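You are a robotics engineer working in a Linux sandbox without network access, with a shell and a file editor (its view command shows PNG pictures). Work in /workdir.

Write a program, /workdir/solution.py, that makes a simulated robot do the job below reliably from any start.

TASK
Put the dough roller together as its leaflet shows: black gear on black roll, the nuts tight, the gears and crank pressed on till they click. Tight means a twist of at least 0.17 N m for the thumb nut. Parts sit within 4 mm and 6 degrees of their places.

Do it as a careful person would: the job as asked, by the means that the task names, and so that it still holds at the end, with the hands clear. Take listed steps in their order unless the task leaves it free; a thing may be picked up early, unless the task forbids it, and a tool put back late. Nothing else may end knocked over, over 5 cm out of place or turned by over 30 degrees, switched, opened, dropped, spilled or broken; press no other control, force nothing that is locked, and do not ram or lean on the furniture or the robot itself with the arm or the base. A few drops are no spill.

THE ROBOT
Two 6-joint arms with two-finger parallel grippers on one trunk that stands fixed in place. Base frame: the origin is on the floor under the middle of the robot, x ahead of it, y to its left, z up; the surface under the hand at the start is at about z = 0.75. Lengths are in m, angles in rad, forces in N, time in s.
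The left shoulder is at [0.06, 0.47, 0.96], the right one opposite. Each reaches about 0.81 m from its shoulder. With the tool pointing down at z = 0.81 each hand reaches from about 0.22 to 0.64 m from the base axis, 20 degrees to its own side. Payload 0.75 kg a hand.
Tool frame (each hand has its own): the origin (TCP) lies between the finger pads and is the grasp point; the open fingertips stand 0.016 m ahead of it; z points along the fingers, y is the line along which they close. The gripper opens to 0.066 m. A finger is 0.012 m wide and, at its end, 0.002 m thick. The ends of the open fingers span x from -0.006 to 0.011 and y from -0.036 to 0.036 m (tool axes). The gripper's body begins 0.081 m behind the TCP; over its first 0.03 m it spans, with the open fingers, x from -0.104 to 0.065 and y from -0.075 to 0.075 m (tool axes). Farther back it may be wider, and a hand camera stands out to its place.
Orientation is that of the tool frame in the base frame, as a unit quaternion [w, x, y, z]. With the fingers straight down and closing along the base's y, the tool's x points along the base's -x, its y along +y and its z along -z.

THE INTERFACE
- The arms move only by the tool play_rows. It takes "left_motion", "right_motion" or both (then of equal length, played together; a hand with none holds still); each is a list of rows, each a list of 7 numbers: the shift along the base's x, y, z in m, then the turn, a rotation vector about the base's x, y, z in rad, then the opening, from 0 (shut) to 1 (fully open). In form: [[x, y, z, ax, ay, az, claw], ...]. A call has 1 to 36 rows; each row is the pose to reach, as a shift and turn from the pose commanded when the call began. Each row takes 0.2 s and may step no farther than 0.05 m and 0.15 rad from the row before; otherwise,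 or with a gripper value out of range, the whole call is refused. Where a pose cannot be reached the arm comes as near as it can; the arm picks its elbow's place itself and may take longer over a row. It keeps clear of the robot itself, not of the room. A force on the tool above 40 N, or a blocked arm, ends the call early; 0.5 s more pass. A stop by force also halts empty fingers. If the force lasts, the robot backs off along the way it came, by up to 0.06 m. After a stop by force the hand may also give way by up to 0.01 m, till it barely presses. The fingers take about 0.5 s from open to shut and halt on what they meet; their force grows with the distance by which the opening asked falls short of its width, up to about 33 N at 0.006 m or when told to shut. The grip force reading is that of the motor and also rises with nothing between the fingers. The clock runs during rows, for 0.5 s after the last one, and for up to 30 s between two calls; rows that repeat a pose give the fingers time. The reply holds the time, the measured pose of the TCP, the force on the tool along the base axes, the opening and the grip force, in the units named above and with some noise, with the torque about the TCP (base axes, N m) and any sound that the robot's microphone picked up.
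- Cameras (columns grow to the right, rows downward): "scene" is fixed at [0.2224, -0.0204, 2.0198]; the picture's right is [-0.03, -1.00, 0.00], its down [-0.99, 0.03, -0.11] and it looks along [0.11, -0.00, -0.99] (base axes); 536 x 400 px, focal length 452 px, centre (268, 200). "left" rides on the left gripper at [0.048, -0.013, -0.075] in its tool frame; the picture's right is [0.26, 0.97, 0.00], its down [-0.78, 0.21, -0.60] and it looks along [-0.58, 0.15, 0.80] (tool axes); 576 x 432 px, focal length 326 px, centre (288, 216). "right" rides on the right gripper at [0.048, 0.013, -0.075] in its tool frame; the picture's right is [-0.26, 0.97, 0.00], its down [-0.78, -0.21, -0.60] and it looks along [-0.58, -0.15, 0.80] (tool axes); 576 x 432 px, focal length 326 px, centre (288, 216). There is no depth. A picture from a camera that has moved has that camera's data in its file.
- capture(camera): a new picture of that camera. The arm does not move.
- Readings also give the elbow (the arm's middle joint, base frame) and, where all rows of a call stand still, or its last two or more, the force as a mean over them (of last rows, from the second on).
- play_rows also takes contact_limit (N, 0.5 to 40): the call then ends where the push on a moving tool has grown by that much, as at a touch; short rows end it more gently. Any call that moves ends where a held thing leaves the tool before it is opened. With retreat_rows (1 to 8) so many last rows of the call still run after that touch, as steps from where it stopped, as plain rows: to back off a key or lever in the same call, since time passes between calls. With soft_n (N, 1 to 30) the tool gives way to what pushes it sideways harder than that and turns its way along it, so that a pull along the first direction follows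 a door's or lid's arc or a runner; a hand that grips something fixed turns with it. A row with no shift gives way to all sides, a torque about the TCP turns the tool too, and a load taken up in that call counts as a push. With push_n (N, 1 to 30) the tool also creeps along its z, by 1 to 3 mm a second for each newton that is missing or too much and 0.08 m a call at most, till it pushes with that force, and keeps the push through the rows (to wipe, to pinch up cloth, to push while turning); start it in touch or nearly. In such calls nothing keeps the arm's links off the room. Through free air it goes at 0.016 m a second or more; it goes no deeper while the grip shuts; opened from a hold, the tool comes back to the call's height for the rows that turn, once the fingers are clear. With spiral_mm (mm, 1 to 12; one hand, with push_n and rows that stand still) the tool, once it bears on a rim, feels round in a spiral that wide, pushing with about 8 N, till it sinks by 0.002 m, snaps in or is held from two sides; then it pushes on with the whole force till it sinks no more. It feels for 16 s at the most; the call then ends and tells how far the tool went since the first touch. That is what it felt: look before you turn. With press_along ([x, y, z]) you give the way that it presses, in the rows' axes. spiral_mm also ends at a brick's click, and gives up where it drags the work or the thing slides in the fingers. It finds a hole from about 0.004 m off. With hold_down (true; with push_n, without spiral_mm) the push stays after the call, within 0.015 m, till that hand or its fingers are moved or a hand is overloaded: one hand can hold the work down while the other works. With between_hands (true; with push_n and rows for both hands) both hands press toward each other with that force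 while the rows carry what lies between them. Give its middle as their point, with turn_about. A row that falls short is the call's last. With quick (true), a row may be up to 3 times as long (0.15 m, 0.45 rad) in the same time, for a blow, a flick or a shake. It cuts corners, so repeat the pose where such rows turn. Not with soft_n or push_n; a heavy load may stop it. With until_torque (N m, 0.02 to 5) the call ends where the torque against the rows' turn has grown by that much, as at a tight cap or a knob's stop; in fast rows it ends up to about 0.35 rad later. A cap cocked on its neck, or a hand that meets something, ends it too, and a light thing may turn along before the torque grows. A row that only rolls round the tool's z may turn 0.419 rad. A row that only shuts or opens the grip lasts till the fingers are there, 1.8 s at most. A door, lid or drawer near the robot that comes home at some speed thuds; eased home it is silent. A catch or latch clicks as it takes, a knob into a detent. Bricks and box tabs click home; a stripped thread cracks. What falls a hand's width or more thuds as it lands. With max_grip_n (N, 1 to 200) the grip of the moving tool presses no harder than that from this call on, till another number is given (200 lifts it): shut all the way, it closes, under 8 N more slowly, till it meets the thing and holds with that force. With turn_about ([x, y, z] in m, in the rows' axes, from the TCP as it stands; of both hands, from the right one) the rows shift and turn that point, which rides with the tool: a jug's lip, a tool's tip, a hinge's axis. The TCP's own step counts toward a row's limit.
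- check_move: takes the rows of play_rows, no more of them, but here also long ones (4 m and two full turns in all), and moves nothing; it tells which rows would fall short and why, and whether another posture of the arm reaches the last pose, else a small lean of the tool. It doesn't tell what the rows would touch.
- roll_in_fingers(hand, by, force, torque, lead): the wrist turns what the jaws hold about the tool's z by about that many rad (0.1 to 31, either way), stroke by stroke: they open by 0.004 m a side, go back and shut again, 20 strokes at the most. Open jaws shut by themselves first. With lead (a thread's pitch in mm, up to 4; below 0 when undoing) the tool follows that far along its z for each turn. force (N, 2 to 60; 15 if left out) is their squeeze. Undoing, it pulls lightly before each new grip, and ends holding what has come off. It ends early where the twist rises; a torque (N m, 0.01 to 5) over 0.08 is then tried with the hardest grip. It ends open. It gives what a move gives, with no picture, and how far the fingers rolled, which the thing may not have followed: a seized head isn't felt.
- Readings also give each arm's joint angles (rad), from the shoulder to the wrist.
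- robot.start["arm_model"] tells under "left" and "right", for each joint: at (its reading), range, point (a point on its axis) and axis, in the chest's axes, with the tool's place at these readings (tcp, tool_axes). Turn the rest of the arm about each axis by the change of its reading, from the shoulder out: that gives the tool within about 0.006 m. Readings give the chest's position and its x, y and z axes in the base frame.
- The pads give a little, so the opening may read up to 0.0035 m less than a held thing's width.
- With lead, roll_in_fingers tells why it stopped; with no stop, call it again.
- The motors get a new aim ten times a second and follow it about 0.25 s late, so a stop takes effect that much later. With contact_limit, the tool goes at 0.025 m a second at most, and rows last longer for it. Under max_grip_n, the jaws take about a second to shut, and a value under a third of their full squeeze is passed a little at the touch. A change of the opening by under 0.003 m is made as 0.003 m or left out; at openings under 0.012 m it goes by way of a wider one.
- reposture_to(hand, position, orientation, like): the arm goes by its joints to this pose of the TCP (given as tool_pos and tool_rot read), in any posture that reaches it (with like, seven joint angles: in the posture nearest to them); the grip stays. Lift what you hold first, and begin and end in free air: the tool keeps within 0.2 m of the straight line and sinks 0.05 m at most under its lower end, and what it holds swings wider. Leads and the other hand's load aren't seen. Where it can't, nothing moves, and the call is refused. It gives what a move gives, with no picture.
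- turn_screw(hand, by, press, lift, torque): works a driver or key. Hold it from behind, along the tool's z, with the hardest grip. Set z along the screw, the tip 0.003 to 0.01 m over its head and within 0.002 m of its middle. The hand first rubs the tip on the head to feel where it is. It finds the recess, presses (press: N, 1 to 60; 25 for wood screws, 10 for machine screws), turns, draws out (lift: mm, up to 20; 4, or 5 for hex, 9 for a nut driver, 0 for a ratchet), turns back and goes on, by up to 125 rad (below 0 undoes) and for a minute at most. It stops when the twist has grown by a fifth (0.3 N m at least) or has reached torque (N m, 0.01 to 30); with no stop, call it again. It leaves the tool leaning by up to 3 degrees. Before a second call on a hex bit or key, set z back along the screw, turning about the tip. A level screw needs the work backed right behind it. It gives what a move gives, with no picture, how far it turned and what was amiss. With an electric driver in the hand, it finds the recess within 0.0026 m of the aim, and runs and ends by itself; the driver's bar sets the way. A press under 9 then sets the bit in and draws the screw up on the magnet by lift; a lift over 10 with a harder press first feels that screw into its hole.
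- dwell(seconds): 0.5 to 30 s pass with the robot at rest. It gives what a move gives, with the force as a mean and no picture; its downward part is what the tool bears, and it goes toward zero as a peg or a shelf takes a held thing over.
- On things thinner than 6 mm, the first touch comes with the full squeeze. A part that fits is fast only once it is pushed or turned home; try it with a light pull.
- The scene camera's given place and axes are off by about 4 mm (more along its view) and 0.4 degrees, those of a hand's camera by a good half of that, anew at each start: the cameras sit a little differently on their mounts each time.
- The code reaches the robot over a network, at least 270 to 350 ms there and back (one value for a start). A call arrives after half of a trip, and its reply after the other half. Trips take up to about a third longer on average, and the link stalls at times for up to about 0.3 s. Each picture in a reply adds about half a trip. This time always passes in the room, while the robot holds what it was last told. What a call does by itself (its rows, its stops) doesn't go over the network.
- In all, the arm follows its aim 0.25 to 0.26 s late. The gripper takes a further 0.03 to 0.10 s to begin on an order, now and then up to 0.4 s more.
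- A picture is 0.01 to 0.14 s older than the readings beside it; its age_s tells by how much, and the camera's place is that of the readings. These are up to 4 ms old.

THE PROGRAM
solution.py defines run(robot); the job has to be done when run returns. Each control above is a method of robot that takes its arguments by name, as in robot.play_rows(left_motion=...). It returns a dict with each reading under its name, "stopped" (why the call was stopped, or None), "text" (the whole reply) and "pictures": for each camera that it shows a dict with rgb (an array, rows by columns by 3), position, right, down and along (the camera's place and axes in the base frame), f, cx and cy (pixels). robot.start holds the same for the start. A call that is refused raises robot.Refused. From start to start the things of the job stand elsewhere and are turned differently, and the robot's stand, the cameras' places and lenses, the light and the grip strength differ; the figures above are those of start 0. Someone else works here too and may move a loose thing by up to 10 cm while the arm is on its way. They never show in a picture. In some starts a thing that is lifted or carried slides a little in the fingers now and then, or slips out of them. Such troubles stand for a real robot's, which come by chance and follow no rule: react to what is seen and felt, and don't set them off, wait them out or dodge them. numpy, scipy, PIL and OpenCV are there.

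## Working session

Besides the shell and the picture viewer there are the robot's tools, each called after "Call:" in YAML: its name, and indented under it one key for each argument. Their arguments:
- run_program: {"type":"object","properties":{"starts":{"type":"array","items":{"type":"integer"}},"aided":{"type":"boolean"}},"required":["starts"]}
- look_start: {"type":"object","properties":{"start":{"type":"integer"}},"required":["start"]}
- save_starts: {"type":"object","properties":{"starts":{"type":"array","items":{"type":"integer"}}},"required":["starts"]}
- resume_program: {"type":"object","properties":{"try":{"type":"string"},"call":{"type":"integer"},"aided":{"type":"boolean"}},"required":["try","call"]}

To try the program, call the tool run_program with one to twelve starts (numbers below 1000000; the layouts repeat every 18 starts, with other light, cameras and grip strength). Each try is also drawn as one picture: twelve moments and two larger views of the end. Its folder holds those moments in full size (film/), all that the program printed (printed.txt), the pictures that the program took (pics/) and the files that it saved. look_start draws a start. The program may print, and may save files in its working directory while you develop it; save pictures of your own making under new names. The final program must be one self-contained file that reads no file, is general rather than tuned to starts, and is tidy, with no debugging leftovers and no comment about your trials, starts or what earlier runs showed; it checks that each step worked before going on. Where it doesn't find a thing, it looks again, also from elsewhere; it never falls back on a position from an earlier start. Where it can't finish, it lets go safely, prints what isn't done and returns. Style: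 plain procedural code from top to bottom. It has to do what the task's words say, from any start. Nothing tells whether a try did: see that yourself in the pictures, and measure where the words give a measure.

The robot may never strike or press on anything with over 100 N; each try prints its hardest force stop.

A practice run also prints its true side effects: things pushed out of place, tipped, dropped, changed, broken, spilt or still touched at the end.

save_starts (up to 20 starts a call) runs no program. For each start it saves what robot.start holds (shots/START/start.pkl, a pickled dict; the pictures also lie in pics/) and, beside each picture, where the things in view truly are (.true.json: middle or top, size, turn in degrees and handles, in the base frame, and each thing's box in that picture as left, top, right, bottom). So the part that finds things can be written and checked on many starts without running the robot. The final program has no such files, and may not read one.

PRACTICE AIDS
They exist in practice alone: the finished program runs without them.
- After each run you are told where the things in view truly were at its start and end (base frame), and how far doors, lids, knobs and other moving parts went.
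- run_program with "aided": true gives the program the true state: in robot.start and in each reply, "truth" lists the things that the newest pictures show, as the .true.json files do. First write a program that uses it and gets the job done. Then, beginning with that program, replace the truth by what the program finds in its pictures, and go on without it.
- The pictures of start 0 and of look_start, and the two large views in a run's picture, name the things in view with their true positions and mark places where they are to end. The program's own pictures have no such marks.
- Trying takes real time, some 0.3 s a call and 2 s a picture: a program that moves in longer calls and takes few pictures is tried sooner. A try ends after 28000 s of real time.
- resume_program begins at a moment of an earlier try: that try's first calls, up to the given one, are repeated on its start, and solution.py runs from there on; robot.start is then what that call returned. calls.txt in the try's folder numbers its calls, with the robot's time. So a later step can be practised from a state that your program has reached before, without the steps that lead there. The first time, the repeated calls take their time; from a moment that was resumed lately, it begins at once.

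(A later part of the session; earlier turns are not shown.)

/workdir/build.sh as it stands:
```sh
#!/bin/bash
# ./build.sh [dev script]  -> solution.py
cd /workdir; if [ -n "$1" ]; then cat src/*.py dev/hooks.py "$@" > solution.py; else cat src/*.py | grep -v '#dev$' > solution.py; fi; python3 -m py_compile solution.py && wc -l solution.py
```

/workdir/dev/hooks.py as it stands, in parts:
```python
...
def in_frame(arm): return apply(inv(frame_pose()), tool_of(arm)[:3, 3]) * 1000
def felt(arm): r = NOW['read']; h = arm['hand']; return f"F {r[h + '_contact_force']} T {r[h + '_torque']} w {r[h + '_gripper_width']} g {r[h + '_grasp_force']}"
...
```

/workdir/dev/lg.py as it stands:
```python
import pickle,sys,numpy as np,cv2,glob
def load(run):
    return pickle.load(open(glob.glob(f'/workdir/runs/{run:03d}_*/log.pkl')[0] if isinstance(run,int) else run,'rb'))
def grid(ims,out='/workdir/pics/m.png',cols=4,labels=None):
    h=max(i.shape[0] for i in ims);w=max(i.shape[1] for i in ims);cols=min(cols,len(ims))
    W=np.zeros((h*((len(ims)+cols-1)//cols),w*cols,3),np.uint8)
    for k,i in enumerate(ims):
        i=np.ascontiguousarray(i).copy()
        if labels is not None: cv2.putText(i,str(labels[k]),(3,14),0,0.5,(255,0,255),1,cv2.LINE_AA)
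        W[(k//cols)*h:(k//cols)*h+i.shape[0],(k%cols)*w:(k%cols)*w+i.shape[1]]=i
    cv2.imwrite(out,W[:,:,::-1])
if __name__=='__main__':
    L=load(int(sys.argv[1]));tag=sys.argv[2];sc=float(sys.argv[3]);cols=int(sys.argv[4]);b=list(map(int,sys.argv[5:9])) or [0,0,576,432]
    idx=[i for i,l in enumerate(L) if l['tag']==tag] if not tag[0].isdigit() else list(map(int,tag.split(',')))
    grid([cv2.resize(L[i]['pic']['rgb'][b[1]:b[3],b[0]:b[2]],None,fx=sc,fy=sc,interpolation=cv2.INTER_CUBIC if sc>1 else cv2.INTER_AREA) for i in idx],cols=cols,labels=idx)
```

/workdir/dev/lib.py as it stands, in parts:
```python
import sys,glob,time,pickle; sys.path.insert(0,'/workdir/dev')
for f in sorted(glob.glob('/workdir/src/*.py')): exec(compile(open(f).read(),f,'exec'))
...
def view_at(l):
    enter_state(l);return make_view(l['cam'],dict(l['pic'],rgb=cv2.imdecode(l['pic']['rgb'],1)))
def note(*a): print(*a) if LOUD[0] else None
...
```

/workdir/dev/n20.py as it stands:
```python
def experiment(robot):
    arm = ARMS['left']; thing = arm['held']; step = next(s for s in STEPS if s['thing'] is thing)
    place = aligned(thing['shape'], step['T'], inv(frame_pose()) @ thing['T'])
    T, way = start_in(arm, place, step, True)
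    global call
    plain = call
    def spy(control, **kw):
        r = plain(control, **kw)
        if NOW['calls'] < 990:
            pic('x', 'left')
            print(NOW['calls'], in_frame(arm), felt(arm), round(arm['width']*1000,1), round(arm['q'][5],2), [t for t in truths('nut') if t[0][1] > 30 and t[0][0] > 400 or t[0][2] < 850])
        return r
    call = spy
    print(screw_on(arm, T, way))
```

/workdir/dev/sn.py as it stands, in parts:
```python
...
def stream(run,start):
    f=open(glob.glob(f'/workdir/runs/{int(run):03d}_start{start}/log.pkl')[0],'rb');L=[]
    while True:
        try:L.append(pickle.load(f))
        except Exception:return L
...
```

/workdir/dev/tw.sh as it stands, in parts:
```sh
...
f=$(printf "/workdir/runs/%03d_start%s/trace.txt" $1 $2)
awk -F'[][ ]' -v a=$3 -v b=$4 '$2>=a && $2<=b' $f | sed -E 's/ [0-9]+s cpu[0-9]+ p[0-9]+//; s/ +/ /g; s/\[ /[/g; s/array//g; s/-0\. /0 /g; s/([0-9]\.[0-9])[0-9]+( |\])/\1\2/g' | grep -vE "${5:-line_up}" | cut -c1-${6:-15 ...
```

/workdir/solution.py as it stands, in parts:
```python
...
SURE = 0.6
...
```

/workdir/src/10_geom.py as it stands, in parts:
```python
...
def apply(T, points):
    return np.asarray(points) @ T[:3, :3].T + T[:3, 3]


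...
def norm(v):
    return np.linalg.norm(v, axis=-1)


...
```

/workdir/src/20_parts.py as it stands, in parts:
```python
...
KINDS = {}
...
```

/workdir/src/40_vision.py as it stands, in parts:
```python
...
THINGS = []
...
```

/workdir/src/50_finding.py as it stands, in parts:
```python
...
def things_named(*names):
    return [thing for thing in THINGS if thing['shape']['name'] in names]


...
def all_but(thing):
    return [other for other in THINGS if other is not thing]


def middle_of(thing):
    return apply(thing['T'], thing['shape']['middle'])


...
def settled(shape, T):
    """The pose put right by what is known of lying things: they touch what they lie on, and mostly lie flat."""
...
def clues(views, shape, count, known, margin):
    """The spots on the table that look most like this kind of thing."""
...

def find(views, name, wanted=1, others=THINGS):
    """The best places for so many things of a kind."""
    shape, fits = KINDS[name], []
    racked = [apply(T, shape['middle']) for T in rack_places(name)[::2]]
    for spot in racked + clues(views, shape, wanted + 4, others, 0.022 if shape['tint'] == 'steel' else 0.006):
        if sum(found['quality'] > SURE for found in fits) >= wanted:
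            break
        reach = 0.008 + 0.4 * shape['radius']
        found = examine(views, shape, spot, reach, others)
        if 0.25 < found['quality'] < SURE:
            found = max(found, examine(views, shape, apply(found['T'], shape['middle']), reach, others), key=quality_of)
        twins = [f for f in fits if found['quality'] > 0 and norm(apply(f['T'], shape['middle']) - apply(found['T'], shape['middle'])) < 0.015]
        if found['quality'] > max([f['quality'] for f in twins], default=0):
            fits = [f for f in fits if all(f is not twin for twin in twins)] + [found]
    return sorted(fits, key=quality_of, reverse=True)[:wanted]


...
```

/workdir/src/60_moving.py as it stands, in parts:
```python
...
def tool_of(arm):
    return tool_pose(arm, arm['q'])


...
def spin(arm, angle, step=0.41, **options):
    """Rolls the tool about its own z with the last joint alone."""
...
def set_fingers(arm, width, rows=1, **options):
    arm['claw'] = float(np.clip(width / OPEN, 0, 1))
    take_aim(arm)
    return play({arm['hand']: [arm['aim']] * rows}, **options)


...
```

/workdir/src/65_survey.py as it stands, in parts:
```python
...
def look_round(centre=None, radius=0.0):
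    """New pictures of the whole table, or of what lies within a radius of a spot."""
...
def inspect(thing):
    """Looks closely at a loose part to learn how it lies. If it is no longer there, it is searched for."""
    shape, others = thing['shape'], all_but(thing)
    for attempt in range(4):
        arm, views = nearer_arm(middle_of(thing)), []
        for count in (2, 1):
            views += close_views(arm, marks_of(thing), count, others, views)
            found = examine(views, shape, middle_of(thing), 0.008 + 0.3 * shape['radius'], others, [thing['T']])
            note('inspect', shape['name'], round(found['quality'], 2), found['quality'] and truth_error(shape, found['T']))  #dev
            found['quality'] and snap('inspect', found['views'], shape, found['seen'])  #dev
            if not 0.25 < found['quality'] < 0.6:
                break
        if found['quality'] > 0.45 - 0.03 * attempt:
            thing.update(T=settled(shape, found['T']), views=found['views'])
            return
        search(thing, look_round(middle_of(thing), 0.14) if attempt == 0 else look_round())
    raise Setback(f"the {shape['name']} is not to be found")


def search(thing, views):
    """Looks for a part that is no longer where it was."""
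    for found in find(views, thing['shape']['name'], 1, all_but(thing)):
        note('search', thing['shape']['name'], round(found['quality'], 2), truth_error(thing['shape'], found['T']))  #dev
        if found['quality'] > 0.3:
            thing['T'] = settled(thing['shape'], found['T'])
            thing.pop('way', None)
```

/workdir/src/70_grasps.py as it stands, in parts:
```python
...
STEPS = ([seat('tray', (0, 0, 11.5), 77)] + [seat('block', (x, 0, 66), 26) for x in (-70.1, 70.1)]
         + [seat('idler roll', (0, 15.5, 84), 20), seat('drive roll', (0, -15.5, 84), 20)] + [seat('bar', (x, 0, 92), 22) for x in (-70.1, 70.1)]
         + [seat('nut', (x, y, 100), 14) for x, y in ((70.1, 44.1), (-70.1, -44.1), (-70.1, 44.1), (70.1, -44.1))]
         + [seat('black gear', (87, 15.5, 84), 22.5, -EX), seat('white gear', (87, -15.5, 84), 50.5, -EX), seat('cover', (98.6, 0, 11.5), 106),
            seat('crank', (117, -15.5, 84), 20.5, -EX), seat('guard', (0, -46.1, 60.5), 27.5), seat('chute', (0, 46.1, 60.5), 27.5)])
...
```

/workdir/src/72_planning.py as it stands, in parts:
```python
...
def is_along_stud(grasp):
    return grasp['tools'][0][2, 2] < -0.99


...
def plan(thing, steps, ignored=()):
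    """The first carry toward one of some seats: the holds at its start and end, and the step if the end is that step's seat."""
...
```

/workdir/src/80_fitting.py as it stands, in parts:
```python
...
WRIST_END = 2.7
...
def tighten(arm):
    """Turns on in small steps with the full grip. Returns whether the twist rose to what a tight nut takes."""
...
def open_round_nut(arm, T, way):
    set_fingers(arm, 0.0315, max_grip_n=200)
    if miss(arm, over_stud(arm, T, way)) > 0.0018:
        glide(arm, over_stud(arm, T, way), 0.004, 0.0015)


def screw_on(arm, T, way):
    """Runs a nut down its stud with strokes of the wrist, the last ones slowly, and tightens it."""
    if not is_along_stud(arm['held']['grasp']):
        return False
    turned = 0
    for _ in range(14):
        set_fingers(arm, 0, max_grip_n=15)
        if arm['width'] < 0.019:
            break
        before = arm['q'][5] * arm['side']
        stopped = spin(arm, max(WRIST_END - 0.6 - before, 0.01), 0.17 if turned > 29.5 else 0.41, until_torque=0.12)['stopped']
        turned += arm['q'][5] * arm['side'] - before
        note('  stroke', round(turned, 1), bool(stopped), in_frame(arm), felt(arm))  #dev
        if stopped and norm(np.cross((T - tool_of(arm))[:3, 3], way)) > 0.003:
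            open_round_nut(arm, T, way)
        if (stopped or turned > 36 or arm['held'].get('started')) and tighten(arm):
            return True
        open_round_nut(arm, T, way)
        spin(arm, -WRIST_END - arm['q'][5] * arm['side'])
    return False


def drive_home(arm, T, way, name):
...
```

```bash
cd /workdir; cp -r src bak/src_c20a; python3 - <<'E'
import sys
sys.path.insert(0,'/workdir/dev');from ed import *
sub('50','''def find(views, name, wanted=1, others=THINGS):
    """The best places for so many things of a kind."""
    shape, fits = KINDS[name], []
''','''def find(views, name, wanted=1, others=THINGS, among=False):
    """The best places for so many things of a kind: beside the other things or, if asked, also among those of another colour."""
    shape, fits = KINDS[name], []
    known = [other for other in others if not among or other['shape']['tint'] in (shape['tint'], 'wood')]
''')
sub('50',"clues(views, shape, wanted + 4, others, 0.022","clues(views, shape, wanted + 4, known, 0.022")
fn('65','search','''def search(thing, views):
    """Looks for a part that is no longer where it was: on the table and, failing that, in the frame and the tray."""
    best = dict(quality=0)
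    for among in (False, True):
        if best['quality'] < 0.4:
            best = max([best] + find(views, thing['shape']['name'], 1, all_but(thing), among), key=quality_of)
            note('search', among, thing['shape']['name'], round(best['quality'], 2), best['quality'] and truth_error(thing['shape'], best['T']))  #dev
    if best['quality'] > 0.3:
        thing['T'] = settled(thing['shape'], best['T'])
        thing.pop('way', None)
''')
fn('80','screw_on','''def screw_on(arm, T, way):
    """Runs a nut down its stud with strokes of the wrist, the last ones slowly, and tightens it."""
    nut = arm['held']
    nut['turned'] = nut['turned'] if nut.get('started') else 0
    if not is_along_stud(nut['grasp']):
        return False
    for _ in range(14):
        set_fingers(arm, 0, max_grip_n=15)
        if arm['width'] < 0.019:
            break
        before = arm['q'][5] * arm['side']
        stopped = spin(arm, max(WRIST_END - 0.6 - before, 0.01), 0.17 if nut['turned'] > 29.5 else 0.41, until_torque=0.12)['stopped']
        nut['turned'] += arm['q'][5] * arm['side'] - before
        note('  stroke', round(nut['turned'], 1), bool(stopped), in_frame(arm), felt(arm))  #dev
        if stopped and norm(np.cross((T - tool_of(arm))[:3, 3], way)) > 0.003:
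            open_round_nut(arm, T, way)
        if (stopped or nut['turned'] > 36) and tighten(arm):
            return True
        open_round_nut(arm, T, way)
        spin(arm, -WRIST_END - arm['q'][5] * arm['side'])
    return False
''')
E
grep -n "started" src/*.py | cut -c1-200
cat > dev/t24.py <<'E'
exec(open('dev/lib.py').read())
L=[l for l in stream(43,2002) if l['cam'] in ('left','right')]
def truth_error(shape,T): return apply(T,shape['middle']), T[2,:3]
for a,b in ((967,991),(999,1024),(1034,1058)):
    V=[view_at(l) for l in L if a<=l['call']<=b]
    thing=[t for t in things_named('nut') if t['state']=='loose'][0]
    t0=time.time();search(thing,V);print(time.time()-t0, middle_of(thing))
thing['started']=False
steps=[s for s in STEPS if s['name']=='nut' and not s['done']]
w=plan(thing,steps);print(w['cost'], w['cost']<np.inf and (w['start']['arm']['hand'],w['start']['tool'][:3,2]))
E
python3 dev/t24.py
```

```text
src/72_planning.py:151:        surcharge = np.where([is_along_stud(grasp) for grasp in grasps], 0, np.inf if thing.get('started') else HOP_COST - 0.5)
src/72_planning.py:160:    if cost > HOP_COST + 1.5 and not thing.get('started'):
src/72_planning.py:168:    """The way along which a part came to where it is: back along it the part comes free. A started part is only eased."""
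src/72_planning.py:170:    return unit(way) * (1e-4 if thing['shape']['name'] in FASTENED else 0.011) if thing.get('started') else way
src/75_handling.py:8:    if thing.get('started') and shape['name'] == 'tray':
src/75_handling.py:89:        thing.update(state='loose', started=False, views=[], T=shifted(T, -EZ * (corners[:, 2] - floor_under(corners)).min()))
src/80_fitting.py:209:def start_in(arm, place, step, started):
src/80_fitting.py:211:    name, entry = step['name'], 0.008 if started else step['entry']
src/80_fitting.py:212:    if started and name in FASTENED:
src/80_fitting.py:284:    nut['turned'] = nut['turned'] if nut.get('started') else 0
src/80_fitting.py:305:    """Finishes what was started. Returns whether it felt right; the part stays where it is in any case."""
src/90_job.py:22:    return [thing for thing in loose_things() if not thing.get('started') and all(thing is not other for other in ignored)
src/90_job.py:55:    The step may be done, the part may be left on its way in, which marks it as started, or it lies loose."""
src/90_job.py:61:        thing['started'] = False
src/90_job.py:63:        step['done'], thing['state'], thing['started'] = True, 'fixed', False
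src/90_job.py:65:        thing['started'] = is_threaded(thing, step)
src/90_job.py:67:        thing['started'] = name in ('tray', 'cover') and norm(offset[:3]) < 0.015
src/90_job.py:72:    thing, name, started = arm['held'], step['name'], arm['held'].get('started')
src/90_job.py:73:    if started:
src/90_job.py:79:    home = drive_home(arm, *start_in(arm, place, step, started), name)
src/90_job.py:80:    step['thing'], thing['started'], thing['mounted twice'] = thing, name in FASTENED, started
src/90_job.py:92:    if thing.get('started'):
src/90_job.py:100:            thing.update(started=True, way=-frame_pose()[:3, 0] * (steps[0]['entry'] + 0.015))
src/90_job.py:103:    if way['cost'] == np.inf and thing.get('started'):
src/90_job.py:114:        other['thing'] = thing if thing.get('started') else None
src/90_job.py:133:    if thing and not thing.get('started'):
src/90_job.py:150:        thing['started'] = False
search False nut 0.06 (array([ 0.87, -0.55,  0.76]), array([0.36, 0.11, 0.93]))
search True nut 0.56 (array([ 0.44, -0.05,  0.82]), array([ 0.99, -0.13,  0.05]))
6.029900074005127 [ 0.44 -0.05  0.82]
search False nut 0.3 (array([0.63, 0.24, 0.76]), array([ 0.97, -0.04, -0.23]))
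search True nut 0.51 (array([ 0.36, -0.04,  0.78]), array([0.44, 0.14, 0.88]))
7.76546311378479 [ 0.36 -0.04  0.77]
search False nut 0.03 (array([ 0.85, -0.61,  0.76]), array([0.51, 0.14, 0.85]))
search True nut 0.52 (array([ 0.36, -0.03,  0.78]), array([0.99, 0.15, 0.05]))
8.739487648010254 [ 0.36 -0.03  0.78]
inf False
```

```bash
cd /workdir; python3 - <<'E'
import sys
sys.path.insert(0,'/workdir/dev');from ed import *
sub('80',"nut['turned'] = nut['turned'] if nut.get('started') else 0","nut['turned'] = nut.get('turned', 0) if nut.get('started') else 0")
sub('65',"""        search(thing, look_round(middle_of(thing), 0.14) if attempt == 0 else look_round())
""","""        views = look_round(middle_of(thing), 0.14) if attempt == 0 else look_round()
        if search(thing, views) < 0.4 and attempt:
            search(thing, views, True)
""")
fn('65','search','''def search(thing, views, among=False):
    """Looks for a part that is no longer where it was; if asked, also in the frame and the tray. Returns how clearly it was seen."""
    found = max([dict(quality=0)] + find(views, thing['shape']['name'], 1, all_but(thing), among), key=quality_of)
    note('search', among, thing['shape']['name'], round(found['quality'], 2), found['quality'] and truth_error(thing['shape'], found['T']))  #dev
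    if found['quality'] > 0.3 + 0.15 * among:
        thing['T'] = settled(thing['shape'], found['T'])
        thing.pop('way', None)
    return found['quality']
''')
E
grep -h "search " runs/03[6-9]_*/trace.txt runs/04[0-3]_*/trace.txt | sed -E 's/ [0-9]+s cpu[0-9]+ p[0-9]+//; s/ +/ /g; s/up \[[^]]*\]//' | awk '{print}' | cut -c1-110 | head -70
```

```text
[1135] search white gear 0.76 at [ 446. -342. 768.]  err [-1. 1. -4.] tilt 112
[1056] search cover 0.83 at [ 654. -515. 773.]  err [-3. -3. -1.] tilt 90
[1161] search crank 0.67 at [ 511. -354. 770.] 
[1467] search crank 0.71 at [ 347. -306. 770.] 
[1510] search crank 0.74 at [ 489. -301. 770.] 
[999] search white gear 0.64 at [ 548. -452. 768.]  err [-4. 4. -4.] tilt 180
[280] search block 0.57 at [ 766. -376. 759.]  err [ 2. 5. -4.] tilt 0
[76] search block 0.69 at [335. 11. 759.]  err [ 3. -2. -4.] tilt 0
[391] search block 0.67 at [ 696. -333. 766.]  err [ 3. 0. -3.] tilt 14
[270] search block 0.68 at [ 736. -403. 762.]  err [ 5. 3. -1.] tilt 0
[268] search block 0.62 at [537. 12. 762.]  err [0. 5. 1.] tilt 90
[294] search block 0.61 at [540. 28. 760.]  err [ 0. 6. -1.] tilt 90
[320] search block 0.67 at [537. 35. 760.]  err [ 0. 5. -1.] tilt 90
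[348] search block 0.59 at [537. 77. 761.]  err [-2. 6. 0.] tilt 90
[1034] search white gear 0.75 at [ 443. -449. 771.]  err [-6. -2. -1.] tilt 112
[161] search chute 0.65 at [484. -60. 772.]  err [-3. 2. 1.] tilt 60
[494] search bar 0.7 at [ 495. -463. 766.]  err [ 2. 2. -2.] tilt 0
[1427] search guard 0.75 at [726. 337. 749.]  err [-4. 4. -3.] tilt 64
[162] search tray 0.77 at [ 599. -212. 763.]  err [-1. -2. -4.] tilt 0
[1356] search crank 0.64 at [ 355. -221. 761.] 
[421] search block 0.68 at [ 726. -344. 760.]  err [ 5. 0. -1.] tilt 90
[1341] search cover 0.78 at [ 456. -469. 771.]  err [ 3. -0. -3.] tilt 90
[1395] search cover 0.72 at [ 443. -233. 813.]  err [ 2. -0. -1.] tilt 0
[293] search block 0.66 at [ 678. -295. 761.]  err [4. 2. 0.] tilt 90
[959] search nut 0.35 at [ 598. -194. 761.]  err [ 154. -122. -97.] tilt 0
[991] search nut 0.06 at [ 872. -553. 761.]  err [ 428. -481. -97.] tilt 0
[1024] search nut 0.3 at [625. 238. 757.]  err [ 266. 168. -101.] tilt 0
[1058] search nut 0.03 at [ 848. -609. 758.]  err [ 404. -537. -100.] tilt 0
[1072] search nut 0.27 at [549. 515. 758.]  err [ 190. 445. -100.] tilt 0
[1105] search nut 0.36 at [ 697. -566. 759.]  err [ 253. -494. -99.] tilt 0
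[1137] search nut 0.33 at [ 756. -688. 764.]  err [ 312. -616. -94.] tilt 0
[1170] search nut 0.39 at [ 792. -684. 760.]  err [ 348. -612. -98.] tilt 0
[1184] search nut 0.46 at [ 245. -645. 759.]  err [-199. -573. -99.] tilt 0
[1216] search nut 0.46 at [ 726. -684. 767.]  err [ 282. -612. -91.] tilt 0
[1246] search nut 0.37 at [ 683. -690. 760.]  err [ 239. -618. -98.] tilt 0
[1279] search nut 0.41 at [ 812. -684. 760.]  err [ 368. -612. -98.] tilt 0
[1294] search nut 0.34 at [ 814. -690. 760.]  err [ 370. -618. -98.] tilt 0
[1326] search nut 0.37 at [ 734. -686. 761.]  err [ 290. -614. -97.] tilt 0
[1358] search nut 0.4 at [ 808. -680. 773.]  err [ 364. -608. -85.] tilt 0
[1390] search nut 0.51 at [ 254. -143. 761.]  err [-190. -71. -97.] tilt 0
[1402] search nut 0.21 at [ 665. -680. 758.]  err [ 221. -608. -100.] tilt 0
[1434] search nut 0.44 at [255. 143. 761.]  err [-104. 73. -97.] tilt 0
[1466] search nut 0.39 at [ 803. -682. 762.]  err [ 359. -610. -96.] tilt 0
[1502] search nut 0.36 at [ 843. -682. 760.]  err [ 399. -610. -98.] tilt 0
[1522] search nut 0.63 at [ 701. -634. 769.]  err [ 257. -562. -89.] tilt 0
[1552] search nut 0.29 at [ 662. -689. 760.]  err [ 218. -617. -98.] tilt 0
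[1586] search nut 0.23 at [ 701. -562. 774.]  err [ 257. -490. -84.] tilt 0
[1618] search nut 0.56 at [248. 60. 761.]  err [-111. -10. -97.] tilt 0
[1631] search nut 0.31 at [589. 222. 770.]  err [230. 152. -88.] tilt 0
[1662] search nut 0.53 at [249. -93. 761.]  err [-195. -21. -97.] tilt 0
[1696] search nut 0.3 at [ 703. -564. 769.]  err [ 259. -492. -89.] tilt 0
[1730] search nut 0.38 at [642. 246. 761.]  err [283. 176. -97.] tilt 0
[1745] search nut 0.53 at [258. 72. 763.]  err [-101. 2. -95.] tilt 0
[1776] search nut 0.35 at [ 707. -615. 778.]  err [ 263. -543. -80.] tilt 0
[1809] search nut 0.23 at [ 729. -686. 760.]  err [ 285. -614. -98.] tilt 0
[1841] search nut 0.35 at [ 821. -689. 763.]  err [ 377. -617. -95.] tilt 0
[1198] search guard 0.83 at [566. 336. 755.]  err [ 6. -6. -1.] tilt 73
[175] search chute 0.71 at [491. -58. 772.]  err [-3. 2. 1.] tilt 60
[943] search black gear 0.72 at [ 503. -537. 766.] 
[283] search block 0.74 at [ 766. -372. 760.]  err [ 4. 4. -3.] tilt 0
[811] search nut 0.85 at [ 671. -494. 758.]  err [ 3. -2. -0.] tilt 0
[208] search block 0.73 at [ 532. -471. 769.]  err [-4. -8. -2.] tilt 0
[266] search block 0.71 at [ 703. -385. 761.]  err [ -3. -11. -2.] tilt 0
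```

```bash
cd /workdir; python3 - <<'E'
import sys
sys.path.insert(0,'/workdir/dev');from ed import *
sub('65',"""        views = look_round(middle_of(thing), 0.14) if attempt == 0 else look_round()
        if search(thing, views) < 0.4 and attempt:
            search(thing, views, True)
""","""        search(thing, look_round(middle_of(thing), 0.14) if attempt == 0 else look_round(), attempt > 0)
""")
fn('65','search','''def search(thing, views, everywhere):
    """Looks for a part that is no longer where it was: on the table and, if asked, also in the frame and the tray."""
    found = dict(quality=0)
    for among in (False, True)[:1 + everywhere]:
        if found['quality'] < SURE:
            found = max([found] + find(views, thing['shape']['name'], 1, all_but(thing), among), key=quality_of)
            note('search', among, thing['shape']['name'], round(found['quality'], 2), found['quality'] and truth_error(thing['shape'], found['T']))  #dev
    if found['quality'] > 0.3:
        thing['T'] = settled(thing['shape'], found['T'])
        thing.pop('way', None)
''')
E
grep -n "search(" src/*.py | grep -v "def "; python3 dev/lint.py | grep -v "unused local"; sed -i 's/search(thing,V)/search(thing,V,True)/' dev/t24.py; python3 dev/t24.py; ./build.sh; grep -n "note(\|snap(\|keep(\|truth" solution.py | head; python3 dev/smoke.py 2>&1 | tail -5
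```

```text
src/65_survey.py:174:        search(thing, look_round(middle_of(thing), 0.14) if attempt == 0 else look_round(), attempt > 0)
unused ['FORCE_SECOND', 'SNAPS', 'TRUTH', 'across_x', 'run']
search False nut 0.06 (array([ 0.87, -0.55,  0.76]), array([0.36, 0.11, 0.93]))
search True nut 0.56 (array([ 0.44, -0.05,  0.82]), array([ 0.99, -0.13,  0.05]))
6.0849928855896 [ 0.44 -0.05  0.82]
search False nut 0.3 (array([0.63, 0.24, 0.76]), array([ 0.97, -0.04, -0.23]))
search True nut 0.51 (array([ 0.36, -0.04,  0.78]), array([0.44, 0.14, 0.88]))
7.7932288646698 [ 0.36 -0.04  0.77]
search False nut 0.03 (array([ 0.85, -0.61,  0.76]), array([0.51, 0.14, 0.85]))
search True nut 0.52 (array([ 0.36, -0.03,  0.78]), array([0.99, 0.15, 0.05]))
8.752879858016968 [ 0.36 -0.03  0.78]
inf False
3006 solution.py
    L=stream(21,16);P=[l for l in L if 'pic' in l and l['cam']!='scene']
  File "/workdir/dev/sn.py", line 5, in stream
    f=open(glob.glob(f'/workdir/runs/{int(run):03d}_start{start}/log.pkl')[0],'rb');L=[]
           ~~~~~~~~~~~~~~~~~~~~~~~~~~~~~~~~~~~~~~~~~~~~~~~~~~~~~~~~~~~~~~~^^^
IndexError: list index out of range
```

```bash
cd /workdir; grep -n "across_x" solution.py | head; df -h /workdir | tail -1; cp solution.py bak/final_v2.py; cp -r src bak/src_v2
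```

```text
1638:def across_x(degrees):
1647:    'tray': [pinch((x, 60.5, 12), across_x(-5), 4.2, (7, 4), abs(x) / 30, 5) for x in (0, -12, 12, -28, 28)]
1648:            + [pinch((45.5, y, 12), across_x(-5)[[1, 0, 2]], 4.2, (7, 4), abs(y) / 30, 5) for y in (0, -30, 30)],
1661:    'crank': [pinch((15.5, 0, 0), across_x(a), 19.8, (6, 4), 0, 5) for a in range(0, 180, 15)]
1662:             + [pinch((x, 0, -52), across_x(a), 19.2, (6,), 1.5, 5) for a in range(0, 180, 45) for x in (22, 42)] + [pinch((7.25, 0, -26), EX, 4.5, (4,), 1.5)],
1665:             + [pinch((x, y, z), across_x(a), width, (0, -1.2), cost + abs(x) / 30 + abs(spin) / 6, 4, 2.5, across_x(a - 90), [spin], spin == 0)
1667:             + [pinch((x, 11.5, 27.4), across_x(70), 60.8, (bite,), 3.5 + abs(x) / 30, 4, 2.5, across_x(-20), (spin, -spin), False)
1672:             + [pinch((0, y, 44.2 + 0.522 * (y + 25.2)), across_x(117.6), 2.7, (7,), 0.5) for y in (-17, 23)]}
/dev/vda        252G  6.7G   75G   9% /
```

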